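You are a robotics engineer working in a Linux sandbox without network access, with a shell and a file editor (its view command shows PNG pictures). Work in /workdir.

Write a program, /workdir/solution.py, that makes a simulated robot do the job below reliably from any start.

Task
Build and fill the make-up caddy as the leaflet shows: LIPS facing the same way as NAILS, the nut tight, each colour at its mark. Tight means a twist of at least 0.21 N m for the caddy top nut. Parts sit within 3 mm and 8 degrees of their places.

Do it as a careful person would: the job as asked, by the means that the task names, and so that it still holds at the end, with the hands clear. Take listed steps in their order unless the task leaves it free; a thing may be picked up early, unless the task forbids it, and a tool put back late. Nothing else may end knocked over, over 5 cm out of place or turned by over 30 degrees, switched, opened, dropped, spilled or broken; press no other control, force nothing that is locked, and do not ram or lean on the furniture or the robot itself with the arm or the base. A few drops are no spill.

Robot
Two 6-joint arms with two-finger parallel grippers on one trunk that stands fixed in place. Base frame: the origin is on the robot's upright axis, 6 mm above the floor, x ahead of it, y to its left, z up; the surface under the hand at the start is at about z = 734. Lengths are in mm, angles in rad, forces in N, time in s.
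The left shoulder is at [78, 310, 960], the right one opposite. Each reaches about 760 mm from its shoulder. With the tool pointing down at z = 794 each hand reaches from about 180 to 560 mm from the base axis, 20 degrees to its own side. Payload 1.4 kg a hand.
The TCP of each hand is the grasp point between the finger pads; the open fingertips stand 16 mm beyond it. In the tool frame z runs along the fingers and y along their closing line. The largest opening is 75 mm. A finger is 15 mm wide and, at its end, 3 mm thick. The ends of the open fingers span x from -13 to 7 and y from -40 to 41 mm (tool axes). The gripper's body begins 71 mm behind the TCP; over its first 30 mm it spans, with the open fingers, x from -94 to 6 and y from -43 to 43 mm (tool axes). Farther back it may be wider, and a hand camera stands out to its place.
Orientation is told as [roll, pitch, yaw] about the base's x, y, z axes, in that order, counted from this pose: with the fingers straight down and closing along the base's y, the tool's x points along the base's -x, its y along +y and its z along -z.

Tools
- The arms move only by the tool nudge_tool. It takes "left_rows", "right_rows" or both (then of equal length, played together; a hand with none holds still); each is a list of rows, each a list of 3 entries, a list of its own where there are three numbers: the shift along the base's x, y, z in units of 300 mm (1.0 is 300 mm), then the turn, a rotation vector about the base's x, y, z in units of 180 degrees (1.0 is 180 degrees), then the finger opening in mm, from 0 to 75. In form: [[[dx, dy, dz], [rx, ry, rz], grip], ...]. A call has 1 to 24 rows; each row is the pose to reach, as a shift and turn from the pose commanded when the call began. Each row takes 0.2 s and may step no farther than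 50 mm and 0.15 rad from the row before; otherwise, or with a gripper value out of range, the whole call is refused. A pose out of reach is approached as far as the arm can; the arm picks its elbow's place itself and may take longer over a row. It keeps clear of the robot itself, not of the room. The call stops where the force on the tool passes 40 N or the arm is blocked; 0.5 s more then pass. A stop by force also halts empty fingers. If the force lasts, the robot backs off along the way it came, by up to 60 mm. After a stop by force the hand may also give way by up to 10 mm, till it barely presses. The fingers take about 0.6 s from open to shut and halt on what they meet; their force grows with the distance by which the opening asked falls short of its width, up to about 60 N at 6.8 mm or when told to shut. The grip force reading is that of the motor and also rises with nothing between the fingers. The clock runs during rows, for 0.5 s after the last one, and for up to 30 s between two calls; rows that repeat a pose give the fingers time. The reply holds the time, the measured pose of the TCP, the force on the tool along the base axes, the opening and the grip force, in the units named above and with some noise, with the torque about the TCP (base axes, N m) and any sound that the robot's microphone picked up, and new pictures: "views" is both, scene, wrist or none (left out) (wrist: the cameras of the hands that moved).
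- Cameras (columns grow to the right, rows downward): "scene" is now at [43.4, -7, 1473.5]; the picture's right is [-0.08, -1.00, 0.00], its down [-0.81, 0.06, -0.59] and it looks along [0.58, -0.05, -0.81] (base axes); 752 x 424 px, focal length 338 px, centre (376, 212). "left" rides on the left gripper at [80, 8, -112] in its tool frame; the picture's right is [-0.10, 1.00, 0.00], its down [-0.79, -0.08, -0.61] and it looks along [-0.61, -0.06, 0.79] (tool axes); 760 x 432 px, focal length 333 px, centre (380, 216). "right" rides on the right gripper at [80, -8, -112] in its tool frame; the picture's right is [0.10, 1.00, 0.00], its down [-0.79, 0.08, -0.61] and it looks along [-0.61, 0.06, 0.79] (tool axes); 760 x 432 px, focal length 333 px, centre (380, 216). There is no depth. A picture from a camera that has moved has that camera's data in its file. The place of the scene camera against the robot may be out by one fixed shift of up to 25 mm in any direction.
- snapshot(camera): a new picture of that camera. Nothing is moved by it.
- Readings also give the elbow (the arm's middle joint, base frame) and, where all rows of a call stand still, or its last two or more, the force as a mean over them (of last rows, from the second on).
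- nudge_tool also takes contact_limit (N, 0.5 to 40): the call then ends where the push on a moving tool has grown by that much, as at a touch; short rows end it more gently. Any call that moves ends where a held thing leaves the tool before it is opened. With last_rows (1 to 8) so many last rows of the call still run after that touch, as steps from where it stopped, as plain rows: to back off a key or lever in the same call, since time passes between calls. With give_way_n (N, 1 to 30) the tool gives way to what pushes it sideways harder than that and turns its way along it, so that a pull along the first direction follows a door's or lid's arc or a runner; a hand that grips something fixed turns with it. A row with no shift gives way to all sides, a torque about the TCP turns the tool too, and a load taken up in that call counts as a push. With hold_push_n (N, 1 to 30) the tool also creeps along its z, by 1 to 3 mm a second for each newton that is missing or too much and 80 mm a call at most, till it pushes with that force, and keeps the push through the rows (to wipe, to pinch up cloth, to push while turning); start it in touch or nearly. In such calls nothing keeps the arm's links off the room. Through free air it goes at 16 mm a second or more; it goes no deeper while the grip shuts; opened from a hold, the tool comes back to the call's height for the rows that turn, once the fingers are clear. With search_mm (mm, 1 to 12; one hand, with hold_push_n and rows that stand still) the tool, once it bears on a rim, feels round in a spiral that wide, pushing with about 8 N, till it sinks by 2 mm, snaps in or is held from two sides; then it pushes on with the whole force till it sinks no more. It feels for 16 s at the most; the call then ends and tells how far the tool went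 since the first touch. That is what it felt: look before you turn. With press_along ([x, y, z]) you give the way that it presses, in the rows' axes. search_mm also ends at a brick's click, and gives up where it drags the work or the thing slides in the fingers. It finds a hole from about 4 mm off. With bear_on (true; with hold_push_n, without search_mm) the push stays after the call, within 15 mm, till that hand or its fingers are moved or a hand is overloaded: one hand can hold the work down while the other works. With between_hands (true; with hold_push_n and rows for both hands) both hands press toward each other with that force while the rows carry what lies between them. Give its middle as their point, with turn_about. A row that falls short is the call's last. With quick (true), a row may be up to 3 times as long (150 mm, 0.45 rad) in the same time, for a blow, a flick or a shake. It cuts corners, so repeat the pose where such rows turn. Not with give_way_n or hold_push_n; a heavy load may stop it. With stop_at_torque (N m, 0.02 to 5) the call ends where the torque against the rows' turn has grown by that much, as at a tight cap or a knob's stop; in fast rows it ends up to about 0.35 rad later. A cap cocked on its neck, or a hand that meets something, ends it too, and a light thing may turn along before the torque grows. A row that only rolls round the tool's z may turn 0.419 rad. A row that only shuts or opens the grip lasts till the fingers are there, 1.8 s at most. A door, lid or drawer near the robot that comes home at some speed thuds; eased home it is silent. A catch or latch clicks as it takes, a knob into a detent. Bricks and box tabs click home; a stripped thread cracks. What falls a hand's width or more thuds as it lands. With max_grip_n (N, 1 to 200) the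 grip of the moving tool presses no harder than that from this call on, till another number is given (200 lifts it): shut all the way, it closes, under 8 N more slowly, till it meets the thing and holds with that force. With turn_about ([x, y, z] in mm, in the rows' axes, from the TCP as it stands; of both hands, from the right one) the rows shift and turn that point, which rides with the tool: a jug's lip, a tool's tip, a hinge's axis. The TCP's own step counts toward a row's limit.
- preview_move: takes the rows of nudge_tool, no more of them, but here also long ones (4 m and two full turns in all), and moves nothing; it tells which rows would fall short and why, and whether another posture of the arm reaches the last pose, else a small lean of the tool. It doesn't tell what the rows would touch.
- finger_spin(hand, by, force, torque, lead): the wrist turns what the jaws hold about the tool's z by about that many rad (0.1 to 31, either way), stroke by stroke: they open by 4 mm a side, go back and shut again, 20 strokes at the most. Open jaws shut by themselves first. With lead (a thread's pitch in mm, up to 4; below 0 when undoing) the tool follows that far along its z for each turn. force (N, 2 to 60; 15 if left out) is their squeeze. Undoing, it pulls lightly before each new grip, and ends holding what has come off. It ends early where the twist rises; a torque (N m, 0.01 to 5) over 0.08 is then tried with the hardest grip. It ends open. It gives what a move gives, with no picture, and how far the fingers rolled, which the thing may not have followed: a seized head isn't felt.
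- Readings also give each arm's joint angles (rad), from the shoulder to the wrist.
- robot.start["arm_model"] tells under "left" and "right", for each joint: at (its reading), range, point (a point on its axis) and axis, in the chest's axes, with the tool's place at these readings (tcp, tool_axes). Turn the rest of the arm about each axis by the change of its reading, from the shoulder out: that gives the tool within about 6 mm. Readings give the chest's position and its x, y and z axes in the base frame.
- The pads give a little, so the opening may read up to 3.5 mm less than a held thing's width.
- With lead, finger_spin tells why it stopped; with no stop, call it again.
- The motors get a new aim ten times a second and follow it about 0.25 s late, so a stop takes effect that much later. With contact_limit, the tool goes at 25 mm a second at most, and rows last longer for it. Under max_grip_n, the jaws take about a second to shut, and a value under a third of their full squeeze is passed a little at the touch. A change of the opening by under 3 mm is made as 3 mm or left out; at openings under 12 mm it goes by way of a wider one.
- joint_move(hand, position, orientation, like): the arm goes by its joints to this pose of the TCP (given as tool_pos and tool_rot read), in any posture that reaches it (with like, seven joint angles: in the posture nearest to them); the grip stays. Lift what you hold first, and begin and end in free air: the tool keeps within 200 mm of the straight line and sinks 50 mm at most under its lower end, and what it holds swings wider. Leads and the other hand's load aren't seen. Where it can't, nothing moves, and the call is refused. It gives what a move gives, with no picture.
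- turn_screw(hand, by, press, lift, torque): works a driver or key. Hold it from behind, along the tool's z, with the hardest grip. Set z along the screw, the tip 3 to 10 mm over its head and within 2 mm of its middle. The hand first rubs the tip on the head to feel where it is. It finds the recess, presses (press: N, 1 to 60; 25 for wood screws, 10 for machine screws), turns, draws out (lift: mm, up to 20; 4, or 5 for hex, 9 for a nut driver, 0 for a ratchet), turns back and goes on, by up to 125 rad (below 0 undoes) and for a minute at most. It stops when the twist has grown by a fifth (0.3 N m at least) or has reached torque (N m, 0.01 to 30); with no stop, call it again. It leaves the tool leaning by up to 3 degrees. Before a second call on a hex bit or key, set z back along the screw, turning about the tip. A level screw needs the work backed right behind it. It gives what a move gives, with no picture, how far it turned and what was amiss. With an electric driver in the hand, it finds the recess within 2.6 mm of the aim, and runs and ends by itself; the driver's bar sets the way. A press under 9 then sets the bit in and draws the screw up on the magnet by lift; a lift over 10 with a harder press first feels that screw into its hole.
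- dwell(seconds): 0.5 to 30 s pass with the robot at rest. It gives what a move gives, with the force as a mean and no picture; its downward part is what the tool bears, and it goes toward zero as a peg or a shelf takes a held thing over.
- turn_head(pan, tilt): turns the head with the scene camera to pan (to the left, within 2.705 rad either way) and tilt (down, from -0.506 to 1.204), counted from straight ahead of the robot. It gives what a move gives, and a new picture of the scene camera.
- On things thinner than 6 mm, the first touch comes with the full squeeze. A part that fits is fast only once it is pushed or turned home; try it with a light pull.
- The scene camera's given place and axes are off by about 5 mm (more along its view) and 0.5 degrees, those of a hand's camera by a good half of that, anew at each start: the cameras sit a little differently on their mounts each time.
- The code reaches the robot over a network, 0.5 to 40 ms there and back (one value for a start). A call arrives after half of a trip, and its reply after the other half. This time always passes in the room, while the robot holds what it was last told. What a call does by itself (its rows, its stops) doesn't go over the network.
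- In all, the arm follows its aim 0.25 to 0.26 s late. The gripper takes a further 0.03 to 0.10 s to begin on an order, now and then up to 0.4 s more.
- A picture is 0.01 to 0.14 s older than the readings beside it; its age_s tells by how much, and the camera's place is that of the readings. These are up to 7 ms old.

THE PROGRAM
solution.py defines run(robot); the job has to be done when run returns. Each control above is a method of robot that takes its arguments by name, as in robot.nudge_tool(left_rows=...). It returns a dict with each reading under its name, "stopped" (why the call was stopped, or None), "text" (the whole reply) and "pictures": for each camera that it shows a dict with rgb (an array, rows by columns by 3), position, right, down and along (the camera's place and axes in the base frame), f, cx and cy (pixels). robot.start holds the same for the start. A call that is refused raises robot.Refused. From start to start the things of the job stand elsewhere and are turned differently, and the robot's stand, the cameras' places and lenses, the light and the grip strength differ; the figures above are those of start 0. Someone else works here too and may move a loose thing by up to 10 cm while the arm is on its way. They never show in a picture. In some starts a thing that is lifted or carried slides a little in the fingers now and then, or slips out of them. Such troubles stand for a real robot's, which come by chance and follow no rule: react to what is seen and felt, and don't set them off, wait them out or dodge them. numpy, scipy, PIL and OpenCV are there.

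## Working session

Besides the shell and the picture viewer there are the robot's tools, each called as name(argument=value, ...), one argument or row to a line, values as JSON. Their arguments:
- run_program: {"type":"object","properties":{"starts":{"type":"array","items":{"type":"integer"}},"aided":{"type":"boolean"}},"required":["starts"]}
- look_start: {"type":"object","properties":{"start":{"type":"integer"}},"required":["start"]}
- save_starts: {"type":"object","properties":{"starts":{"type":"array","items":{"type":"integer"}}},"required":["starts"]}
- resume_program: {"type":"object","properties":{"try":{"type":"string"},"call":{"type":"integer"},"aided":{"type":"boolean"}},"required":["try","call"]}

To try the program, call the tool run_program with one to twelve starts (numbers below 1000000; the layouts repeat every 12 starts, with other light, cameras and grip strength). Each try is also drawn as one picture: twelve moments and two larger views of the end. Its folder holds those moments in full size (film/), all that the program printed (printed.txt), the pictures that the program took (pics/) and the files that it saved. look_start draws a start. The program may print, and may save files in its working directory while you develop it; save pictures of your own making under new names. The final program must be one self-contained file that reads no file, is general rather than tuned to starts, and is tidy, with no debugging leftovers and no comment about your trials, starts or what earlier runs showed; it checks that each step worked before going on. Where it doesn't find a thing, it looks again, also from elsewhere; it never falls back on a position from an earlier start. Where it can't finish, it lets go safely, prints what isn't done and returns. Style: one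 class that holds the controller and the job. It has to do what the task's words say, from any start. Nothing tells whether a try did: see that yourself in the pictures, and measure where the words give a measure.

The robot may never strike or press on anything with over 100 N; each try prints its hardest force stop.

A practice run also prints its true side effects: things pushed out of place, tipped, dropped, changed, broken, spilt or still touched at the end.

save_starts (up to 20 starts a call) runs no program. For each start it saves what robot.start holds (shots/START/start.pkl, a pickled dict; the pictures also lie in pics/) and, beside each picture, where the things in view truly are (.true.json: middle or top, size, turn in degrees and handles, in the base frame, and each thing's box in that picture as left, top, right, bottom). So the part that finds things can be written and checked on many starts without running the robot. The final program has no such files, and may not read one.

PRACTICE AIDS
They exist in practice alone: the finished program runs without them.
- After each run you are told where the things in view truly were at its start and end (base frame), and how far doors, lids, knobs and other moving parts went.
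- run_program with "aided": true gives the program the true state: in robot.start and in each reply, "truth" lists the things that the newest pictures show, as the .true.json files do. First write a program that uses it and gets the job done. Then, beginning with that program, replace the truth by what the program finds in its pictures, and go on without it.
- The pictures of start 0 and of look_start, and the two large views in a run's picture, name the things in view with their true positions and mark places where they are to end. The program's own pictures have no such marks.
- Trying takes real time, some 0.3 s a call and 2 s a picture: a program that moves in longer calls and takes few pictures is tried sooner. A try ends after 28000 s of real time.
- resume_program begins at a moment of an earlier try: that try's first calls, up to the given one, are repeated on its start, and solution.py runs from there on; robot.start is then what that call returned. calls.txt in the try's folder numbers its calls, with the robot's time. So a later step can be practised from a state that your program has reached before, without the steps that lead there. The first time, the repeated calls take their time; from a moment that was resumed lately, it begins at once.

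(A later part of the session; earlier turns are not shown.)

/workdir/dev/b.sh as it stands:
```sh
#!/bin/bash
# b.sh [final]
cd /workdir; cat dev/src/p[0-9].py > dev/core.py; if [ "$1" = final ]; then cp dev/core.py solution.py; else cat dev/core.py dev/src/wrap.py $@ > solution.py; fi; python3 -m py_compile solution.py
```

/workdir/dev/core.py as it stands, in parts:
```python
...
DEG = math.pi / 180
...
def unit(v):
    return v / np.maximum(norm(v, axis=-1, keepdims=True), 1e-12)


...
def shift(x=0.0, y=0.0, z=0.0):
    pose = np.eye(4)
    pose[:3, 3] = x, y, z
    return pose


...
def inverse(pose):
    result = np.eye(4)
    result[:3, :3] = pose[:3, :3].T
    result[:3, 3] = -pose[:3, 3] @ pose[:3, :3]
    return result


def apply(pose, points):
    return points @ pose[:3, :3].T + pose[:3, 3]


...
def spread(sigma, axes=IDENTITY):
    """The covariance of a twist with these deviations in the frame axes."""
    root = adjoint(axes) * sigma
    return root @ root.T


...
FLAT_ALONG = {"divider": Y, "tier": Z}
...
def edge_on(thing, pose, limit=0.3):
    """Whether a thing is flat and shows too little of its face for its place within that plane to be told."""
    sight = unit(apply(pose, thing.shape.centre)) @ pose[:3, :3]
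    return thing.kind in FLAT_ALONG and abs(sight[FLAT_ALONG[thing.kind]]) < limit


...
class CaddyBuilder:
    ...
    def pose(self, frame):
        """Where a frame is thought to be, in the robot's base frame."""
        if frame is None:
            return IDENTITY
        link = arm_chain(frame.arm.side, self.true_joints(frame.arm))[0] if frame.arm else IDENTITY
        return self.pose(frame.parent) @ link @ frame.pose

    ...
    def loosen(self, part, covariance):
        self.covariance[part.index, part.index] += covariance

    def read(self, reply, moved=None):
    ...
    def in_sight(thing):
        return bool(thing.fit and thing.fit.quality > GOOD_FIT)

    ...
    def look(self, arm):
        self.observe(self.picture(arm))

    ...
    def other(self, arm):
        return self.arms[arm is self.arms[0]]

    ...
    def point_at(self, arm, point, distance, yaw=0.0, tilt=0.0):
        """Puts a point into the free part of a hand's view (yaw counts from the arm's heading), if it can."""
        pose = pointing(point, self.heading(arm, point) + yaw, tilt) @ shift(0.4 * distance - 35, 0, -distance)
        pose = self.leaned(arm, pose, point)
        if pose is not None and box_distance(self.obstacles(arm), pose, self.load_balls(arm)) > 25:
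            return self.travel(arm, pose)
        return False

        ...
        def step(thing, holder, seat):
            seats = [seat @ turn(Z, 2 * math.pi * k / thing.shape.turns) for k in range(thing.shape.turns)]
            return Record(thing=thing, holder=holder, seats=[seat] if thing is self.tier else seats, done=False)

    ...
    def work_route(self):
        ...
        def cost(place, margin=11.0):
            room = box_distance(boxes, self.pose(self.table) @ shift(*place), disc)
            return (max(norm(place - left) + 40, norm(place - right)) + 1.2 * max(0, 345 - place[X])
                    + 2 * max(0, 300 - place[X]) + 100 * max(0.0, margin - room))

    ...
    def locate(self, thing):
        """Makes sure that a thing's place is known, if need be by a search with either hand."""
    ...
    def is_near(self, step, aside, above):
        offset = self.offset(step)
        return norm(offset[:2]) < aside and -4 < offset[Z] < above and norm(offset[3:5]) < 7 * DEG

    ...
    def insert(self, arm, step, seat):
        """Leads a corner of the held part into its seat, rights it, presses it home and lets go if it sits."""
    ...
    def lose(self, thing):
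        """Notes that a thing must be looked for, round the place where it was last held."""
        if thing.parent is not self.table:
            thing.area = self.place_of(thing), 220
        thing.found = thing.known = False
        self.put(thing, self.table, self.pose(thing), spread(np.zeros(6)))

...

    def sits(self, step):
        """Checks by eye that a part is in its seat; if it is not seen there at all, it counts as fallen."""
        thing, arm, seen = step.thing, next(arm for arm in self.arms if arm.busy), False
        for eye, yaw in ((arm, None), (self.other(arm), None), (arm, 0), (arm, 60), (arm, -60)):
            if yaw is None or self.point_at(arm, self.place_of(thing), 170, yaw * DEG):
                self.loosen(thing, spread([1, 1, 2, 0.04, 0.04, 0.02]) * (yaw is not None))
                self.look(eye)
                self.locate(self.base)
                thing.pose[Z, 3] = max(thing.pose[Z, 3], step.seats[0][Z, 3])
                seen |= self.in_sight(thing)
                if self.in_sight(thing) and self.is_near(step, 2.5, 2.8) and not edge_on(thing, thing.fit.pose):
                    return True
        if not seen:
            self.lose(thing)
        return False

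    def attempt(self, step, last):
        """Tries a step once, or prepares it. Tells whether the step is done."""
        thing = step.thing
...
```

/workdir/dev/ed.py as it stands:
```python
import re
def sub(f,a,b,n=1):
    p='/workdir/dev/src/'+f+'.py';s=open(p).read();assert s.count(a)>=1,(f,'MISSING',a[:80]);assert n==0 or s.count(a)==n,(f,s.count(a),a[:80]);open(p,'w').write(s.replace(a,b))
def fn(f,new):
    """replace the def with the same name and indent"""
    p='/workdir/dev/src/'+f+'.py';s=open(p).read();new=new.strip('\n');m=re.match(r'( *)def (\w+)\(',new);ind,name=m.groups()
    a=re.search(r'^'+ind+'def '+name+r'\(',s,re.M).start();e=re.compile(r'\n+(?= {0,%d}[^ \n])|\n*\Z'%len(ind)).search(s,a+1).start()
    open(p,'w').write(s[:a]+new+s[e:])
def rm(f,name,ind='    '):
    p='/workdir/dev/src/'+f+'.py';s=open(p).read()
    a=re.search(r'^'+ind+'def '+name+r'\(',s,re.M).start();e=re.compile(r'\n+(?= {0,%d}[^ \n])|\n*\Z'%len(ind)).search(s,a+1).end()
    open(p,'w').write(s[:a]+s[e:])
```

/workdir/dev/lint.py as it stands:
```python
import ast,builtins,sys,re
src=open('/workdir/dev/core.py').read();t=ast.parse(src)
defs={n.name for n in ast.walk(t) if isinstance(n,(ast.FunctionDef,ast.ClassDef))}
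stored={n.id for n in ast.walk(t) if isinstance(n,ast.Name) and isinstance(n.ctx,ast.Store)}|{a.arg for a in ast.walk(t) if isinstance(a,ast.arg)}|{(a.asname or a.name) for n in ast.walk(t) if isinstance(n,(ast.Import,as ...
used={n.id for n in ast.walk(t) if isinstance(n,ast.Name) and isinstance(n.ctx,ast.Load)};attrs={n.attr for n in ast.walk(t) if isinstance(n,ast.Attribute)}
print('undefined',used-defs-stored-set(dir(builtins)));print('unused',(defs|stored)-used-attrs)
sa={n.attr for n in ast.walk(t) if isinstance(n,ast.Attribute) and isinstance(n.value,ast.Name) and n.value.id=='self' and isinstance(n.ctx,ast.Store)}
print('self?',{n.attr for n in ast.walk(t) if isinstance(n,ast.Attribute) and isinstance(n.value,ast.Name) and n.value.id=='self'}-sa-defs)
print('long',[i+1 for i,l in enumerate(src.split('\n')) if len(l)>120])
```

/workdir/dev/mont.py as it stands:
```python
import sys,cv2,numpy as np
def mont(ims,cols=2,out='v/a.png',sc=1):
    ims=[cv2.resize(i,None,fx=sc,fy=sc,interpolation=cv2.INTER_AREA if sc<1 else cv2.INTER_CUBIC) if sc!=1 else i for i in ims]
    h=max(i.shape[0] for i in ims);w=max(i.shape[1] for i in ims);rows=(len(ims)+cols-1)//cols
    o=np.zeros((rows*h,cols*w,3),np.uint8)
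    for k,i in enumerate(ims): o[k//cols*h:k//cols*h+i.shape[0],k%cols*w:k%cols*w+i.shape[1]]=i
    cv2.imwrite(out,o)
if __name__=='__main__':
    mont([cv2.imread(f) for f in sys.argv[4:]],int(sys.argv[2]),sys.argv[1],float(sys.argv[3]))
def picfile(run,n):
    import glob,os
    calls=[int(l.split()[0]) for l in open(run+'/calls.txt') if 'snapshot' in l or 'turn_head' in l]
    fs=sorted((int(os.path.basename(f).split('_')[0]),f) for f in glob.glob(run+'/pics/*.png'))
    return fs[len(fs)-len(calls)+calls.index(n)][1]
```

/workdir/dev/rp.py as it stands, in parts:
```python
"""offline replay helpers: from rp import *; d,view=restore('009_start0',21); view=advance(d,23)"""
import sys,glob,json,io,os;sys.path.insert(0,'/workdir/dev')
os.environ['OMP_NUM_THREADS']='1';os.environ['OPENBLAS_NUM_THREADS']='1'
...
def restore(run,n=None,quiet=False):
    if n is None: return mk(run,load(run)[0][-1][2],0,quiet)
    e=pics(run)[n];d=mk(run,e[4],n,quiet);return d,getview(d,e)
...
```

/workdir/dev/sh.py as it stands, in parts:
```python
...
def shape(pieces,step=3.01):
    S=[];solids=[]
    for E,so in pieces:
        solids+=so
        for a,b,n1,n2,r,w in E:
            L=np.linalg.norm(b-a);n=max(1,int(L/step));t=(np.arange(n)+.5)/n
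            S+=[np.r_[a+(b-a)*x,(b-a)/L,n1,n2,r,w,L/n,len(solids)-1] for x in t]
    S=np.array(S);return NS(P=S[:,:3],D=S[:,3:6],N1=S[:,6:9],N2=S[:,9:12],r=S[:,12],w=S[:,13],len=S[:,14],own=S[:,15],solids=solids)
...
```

View /workdir/v/a.png

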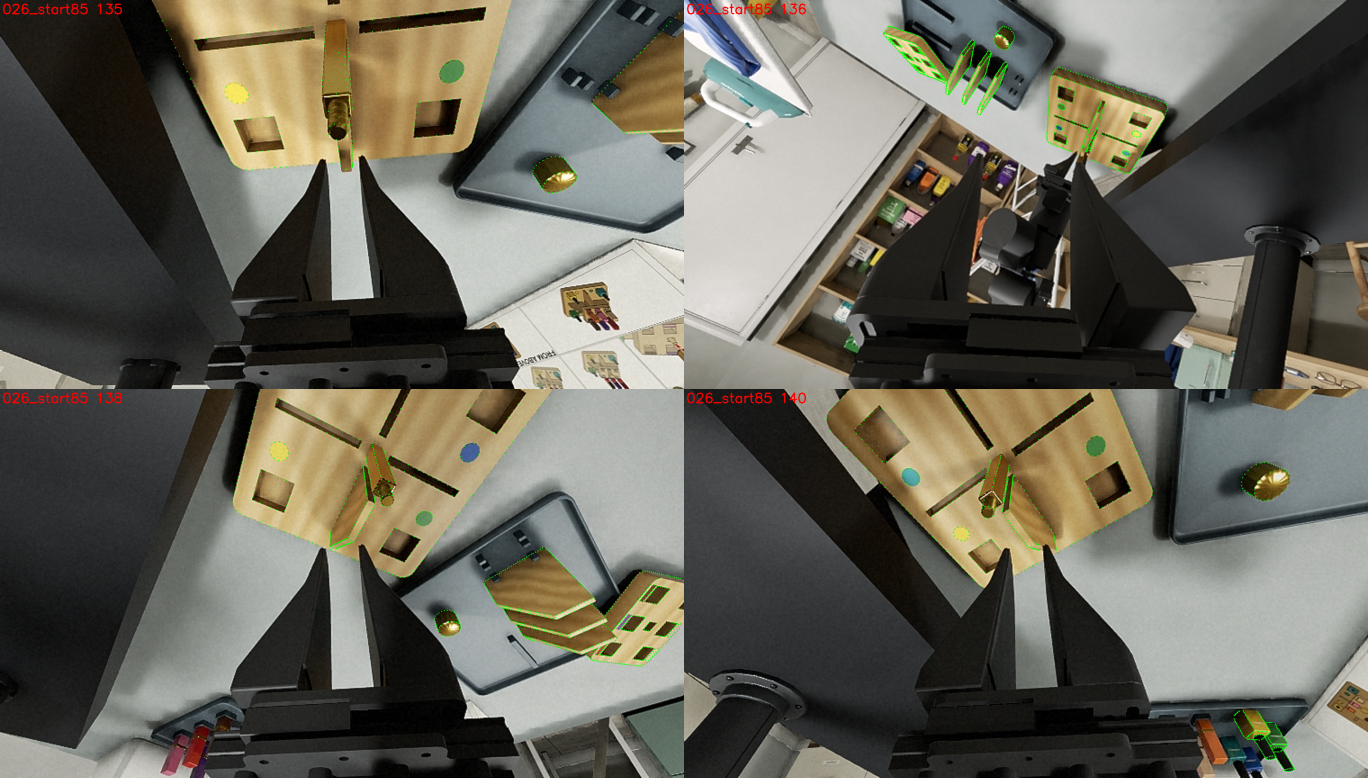

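```bash
cd /workdir; for r in runs/02[0145]_*; do s=${r##*start}; echo "L$((s%12)) $(basename $r | sed 's/_start/ /'): $(grep -E 'TAKE base|TURN' $r/out.txt | sed -E 's/.*(TAKE|TURN [-0-9]+)[a-z ]*\[ *([-0-9]+)[.0-9]* +([-0-9]+).*/\1(\2,\3)/; s/TAKE/t/; s/TURN /T/' | tr '\n' ' ')"; done | sort -V | cut -c1-150
```

```text
L0 020 36: t(546,-32) T-45(326,24) t(326,24) T0(326,17) 
L0 021 48: t(540,-33) T-45(327,26) t(327,26) T0(327,20) 
L0 024 72: t(537,-38) T-45(327,15) t(327,15) T0(326,7) 
L1 020 37: t(495,-250) t(320,-180) T60(269,76) t(269,76) T0(269,75) T-180(270,75) t(270,75) T-90(273,75) t(273,75) T0(274,74) T-180(274,73) t(274,73) 
L1 021 49: t(486,-250) T0(339,-200) T75(339,-201) t(339,-201) T0(337,-200) 
L1 024 73: t(481,-252) T0(340,-198) T60(341,-198) t(341,-198) T0(338,-194) 
L1 025 85: t(484,-257) T0(331,-201) T75(330,-201) t(330,-201) T0(330,-200) T-30(329,-201) t(329,-201) T0(328,-197) 
L2 020 38: t(497,24) T0(338,22) 
L2 021 50: t(505,22) T0(342,21) 
L2 024 74: t(505,19) T0(339,22) 
L3 020 39: t(493,-62) T30(326,15) t(326,15) T0(327,15) 
L3 021 51: t(507,-65) T-60(338,25) t(338,25) T0(336,19) 
L3 024 75: t(496,-65) T-60(334,8) t(334,8) T0(333,0) 
L4 020 40: t(515,-35) T15(296,8) t(296,8) T0(294,11) T-90(295,10) t(295,10) T0(294,10) T45(295,8) t(295,8) T45(294,9) t(294,9) T0(297,8) 
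L4 021 52: t(506,-35) T30(327,-25) t(327,-25) T0(325,-22) 
L4 024 76: t(501,-35) T45(327,-21) t(327,-21) T0(330,-20) 
L5 020 41: t(478,40) T-90(339,37) t(339,37) T0(338,38) 
L5 021 53: t(474,44) T-90(340,40) t(340,40) T0(338,39) 
L5 024 77: t(468,37) T-105(339,29) t(339,29) T-45(343,29) t(343,29) T0(342,26) 
L6 020 42: t(539,-52) T45(316,26) t(316,26) T0(317,29) 
L6 021 54: t(543,-54) T45(316,27) t(316,27) T0(317,28) 
L6 024 78: t(552,-56) t(263,-9) T45(341,22) t(341,22) T0(343,24) 
L7 020 43: t(542,-38) T0(326,5) 
L7 021 55: t(533,-39) T0(328,3) 
L7 024 79: t(543,-42) T15(327,3) t(327,3) T0(326,2) 
L8 020 44: t(490,-97) T0(301,-0) T-30(301,-0) t(301,-0) T0(302,0) 
L8 021 56: t(494,-92) T-15(301,18) t(301,18) T-15(298,20) t(298,20) T0(297,22) T30(298,23) t(298,23) T0(300,24) T-45(301,24) t(301,24) T0(301,26) 
L8 024 80: t(488,-96) T-30(299,0) t(299,0) T30(295,-0) t(295,-0) T-30(294,0) t(294,0) t(242,64) T0(302,-0) T30(302,1) t(302,1) T0(299,1) T-30(300,2) t
L9 020 45: t(501,-61) t(549,-25) T-75(323,-9) t(323,-9) T0(324,-15) 
L9 021 57: t(493,-59) T-75(330,-7) t(330,-7) T0(328,-14) 
L9 024 81: t(495,-58) T-75(329,-8) t(329,-8) T0(323,-12) 
L10 020 46: t(512,-191) T120(327,-60) t(327,-60) T60(327,-52) t(327,-52) T0(330,-51) 
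L10 021 58: t(520,-190) T120(335,-58) t(335,-58) T60(335,-53) t(335,-53) T0(334,-47) 
L10 024 82: t(517,-191) T120(327,-60) t(327,-60) T60(327,-53) t(327,-53) T0(329,-52) 
L11 020 47: t(493,43) T-75(342,27) t(342,27) t(269,70) T-75(340,30) t(340,30) T0(338,24) 
L11 021 59: t(496,41) T-165(340,25) t(340,25) T-75(335,22) t(335,22) T0(334,16) 
L11 024 83: t(495,40) T-75(337,27) t(337,27) T-15(340,16) t(340,16) T0(340,13) 
```

```bash
cd /workdir; python3 - <<'E'
import sys; sys.path.insert(0,'/workdir/dev')
from ed import *
fn('p9','''    def sits(self, step):
        """Checks by eye that a part is in its seat; if it is not seen there at all, it counts as fallen."""
        thing, arm, seen = step.thing, next(arm for arm in self.arms if arm.busy), False
        for eye, aside, yaw in ((arm, None, 0), (self.other(arm), None, 0), (arm, 110, 0), (arm, -110, 0),
                                (arm, 0, 0), (arm, 0, 60), (arm, 0, -60)):
            if aside is None or self.point_at(arm, (self.pose(thing) @ shift(y=aside))[:3, 3], 170, yaw * DEG):
                self.loosen(thing, spread([1, 1, 2, 0.04, 0.04, 0.02]) * (aside is not None))
                self.look(eye)
                self.locate(self.base)
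                thing.pose[Z, 3] = max(thing.pose[Z, 3], step.seats[0][Z, 3])
                seen |= self.in_sight(thing)
                if (self.in_sight(thing) and self.is_near(step, 2.5, 2.8)
                        and not edge_on(thing, thing.fit.pose, 0.15 if yaw else 0.3)):
                    return True
        if not seen:
            self.lose(thing)
        return False
''')
sub('p5','+ 2 * max(0, 300 - place[X])','+ 5 * max(0, 300 - place[X])')
E
python3 dev/lint.py; dev/b.sh; cat > dev/t30.py <<'E'
"""which sits views are reachable and face-on"""
import sys; sys.path.insert(0,'/workdir/dev')
from rp import *
import re
for run in sys.argv[1:]:
    out=[]
    for m in list(re.finditer(r'\[(\d+) t\d+\] INSERTED (divider|tier) True',open(f'/workdir/runs/{run}/out.txt').read()))[:5]:
        d,v=restore(run,int(m[1])+1,True); t=next(s for s in d.steps if not s.done).thing; arm=next(a for a in d.arms if a.busy); r=[]
        def cos(cam): P=inverse(cam)@d.pose(t); return f'{abs(unit(apply(P,t.shape.centre))@P[:3,FLAT_ALONG[t.kind]])*100:.0f}'
        r.append(cos(d.pose(d.other(arm).camera)))
        d.travel=lambda a,p:r.append(cos(p@a.camera.pose)) or True
        for aside,yaw in ((110,0),(-110,0),(0,0),(0,60),(0,-60)): d.point_at(arm,(d.pose(t)@shift(y=aside))[:3,3],170,yaw*DEG) or r.append('-')
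        out.append(' '.join(r))
    print(run[-2:],' | '.join(out))
E
python3 dev/t30.py 026_start85 $(ls runs | grep ^024)
```

```text
undefined {'trouble'}
unused {'_', '__init__'}
self? set()
long []
85 8 14 - 20 - 23 | 8 14 - 20 - 23 | 8 14 - 20 - 23 | 8 14 - 20 - 23 | 8 14 - 20 - 23
72 48 22 36 8 40 33 | 43 - 20 11 41 31 | 65 66 12 41 9 32 | 70 11 - 43 - 25 | 50 88 84 88 90 91
73 5 2 68 43 19 23 | 33 - 8 19 46 23 | 0 60 29 45 53 6 | 31 2 - 35 3 39 | 43 97 83 92 92 92
74 75 9 68 43 15 29 | 70 64 12 40 4 36 | 44 18 38 12 43 31 | 39 - 16 16 43 28 | 50 96 76 88 90 90
75 73 8 68 43 - 26 | 69 65 12 41 7 33 | 41 21 37 9 41 32 | 36 - 19 13 42 29 | 52 97 78 89 91 91
76 50 24 35 5 40 35 | 45 - 24 7 41 34 | 62 68 19 42 12 30 | 67 17 69 44 - 22 | 52 85 83 86 89 90
77 54 67 18 43 13 30 | 59 19 - 44 23 21 | 58 - 23 5 40 35 | 64 24 32 4 40 35 | 48 74 95 86 88 89
78 48 21 35 8 40 33 | 43 - 19 11 41 31 | 63 65 13 41 9 32 | 68 12 68 43 18 25 | 51 87 84 88 89 90
79 51 68 8 43 20 23 | 51 68 9 43 20 23 | 51 68 8 43 20 23 | 57 8 - 42 29 13 | 61 - 30 4 36 39
80 6 - 9 27 43 16 | 7 8 - 21 43 22 | 69 12 - 43 - 19 | 64 67 15 43 15 28 | 53 - 91 87 - 90
81 58 68 16 43 15 28 | 63 17 - 43 - 19 | 49 - 26 3 39 35 | 54 28 32 2 38 36 | 53 77 96 88 89 90
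82 45 - 26 4 39 34 | 50 25 32 4 38 35 | 65 20 68 42 - 20 | 60 67 23 42 14 28 | 56 85 85 88 90 90
83 46 - 19 11 42 30 | 52 20 36 8 41 32 | 68 12 - 43 18 25 | 63 65 16 41 8 33 | 51 84 88 89 90 91
```

```bash
cd /workdir; python3 - <<'E'
import sys; sys.path.insert(0,'/workdir/dev')
from ed import *
sub('p9','''        for eye, aside, yaw in ((arm, None, 0), (self.other(arm), None, 0), (arm, 110, 0), (arm, -110, 0),
                                (arm, 0, 0), (arm, 0, 60), (arm, 0, -60)):
''','''        views = [(arm, None, 0), (self.other(arm), None, 0), *product([arm], (0, 100, -100), (0, 60, -60))]
        for eye, aside, yaw in views:
''')
sub('p9','0.15 if yaw else 0.3','0.15 if aside else 0.3')
E
python3 dev/lint.py; dev/b.sh; cp -r dev/src dev/src_027; echo built
```

```text
undefined {'trouble'}
unused {'_', '__init__'}
self? set()
long []
built
```

run_program(
  starts=[85],
  aided=true,
)

```text
start 85: the program ran to its end; ended at 1555 s after 768 calls; force stops 0; side effects: none; picture: runs/027_start85/film.png
truly, at the start (base frame, mm): caddy base middle [490.0, -249.0, 807.0], turned -79.0 degrees; caddy divider middle [450.0, 95.0, 794.0], turned -101.0 degrees; caddy divider middle [484.0, 88.0, 794.0], turned -101.0 degrees; caddy divider middle [518.0, 81.0, 794.0], turned -101.0 degrees; caddy divider middle [553.0, 75.0, 794.0], turned -101.0 degrees; teal nail varnish middle [446.0, -558.0, 788.0], turned -100.0 degrees; yellow nail varnish middle [478.0, -463.0, 788.0], turned -120.0 degrees; blue nail varnish middle [478.0, -621.0, 788.0], turned -93.0 degrees; green nail varnish middle [510.0, -527.0, 788.0], turned -113.0 degrees; caddy top tier middle [667.0, 134.0, 772.0], turned 110.0 degrees; beige square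 lipstick middle [383.0, -511.0, 788.0], turned -108.0 degrees; pink square lipstick middle [306.0, -553.0, 788.0], turned -108.0 degrees; orange square lipstick middle [404.0, -449.0, 788.0], turned -108.0 degrees; red square lipstick middle [326.0, -492.0, 788.0], turned -108.0 degrees; purple square lipstick middle [363.0, -572.0, 788.0], turned -108.0 degrees; brown square lipstick middle [347.0, -430.0, 788.0], turned -108.0 degrees
truly, at the end (base frame, mm): caddy base middle [338.0, -196.0, 807.0], turned -34.0 degrees; caddy divider middle [380.0, -224.0, 797.0], turned -34.0 degrees; caddy divider middle [297.0, -167.0, 797.0], turned 146.0 degrees; caddy divider middle [367.0, -154.0, 797.0], turned 56.0 degrees; caddy divider middle [310.0, -237.0, 797.0], turned -124.0 degrees; teal nail varnish middle [242.0, -212.0, 791.0], turned -124.0 degrees; yellow nail varnish middle [357.0, -291.0, 791.0], turned -124.0 degrees; blue nail varnish middle [319.0, -100.0, 791.0], turned -34.0 degrees; green nail varnish middle [435.0, -179.0, 791.0], turned -34.0 degrees; caddy top tier middle [339.0, -195.0, 848.0], turned -34.0 degrees; beige square lipstick middle [290.0, -197.0, 881.0], turned -32.0 degrees; pink square lipstick middle [322.0, -220.0, 881.0], turned -33.0 degrees; orange square lipstick middle [356.0, -242.0, 881.0], turned -35.0 degrees; red square lipstick middle [322.0, -149.0, 881.0], turned -35.0 degrees; purple square lipstick middle [355.0, -172.0, 881.0], turned -34.0 degrees; brown square lipstick middle [388.0, -195.0, 881.0], turned -34.0 degrees
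The caddy is built and filled.
```

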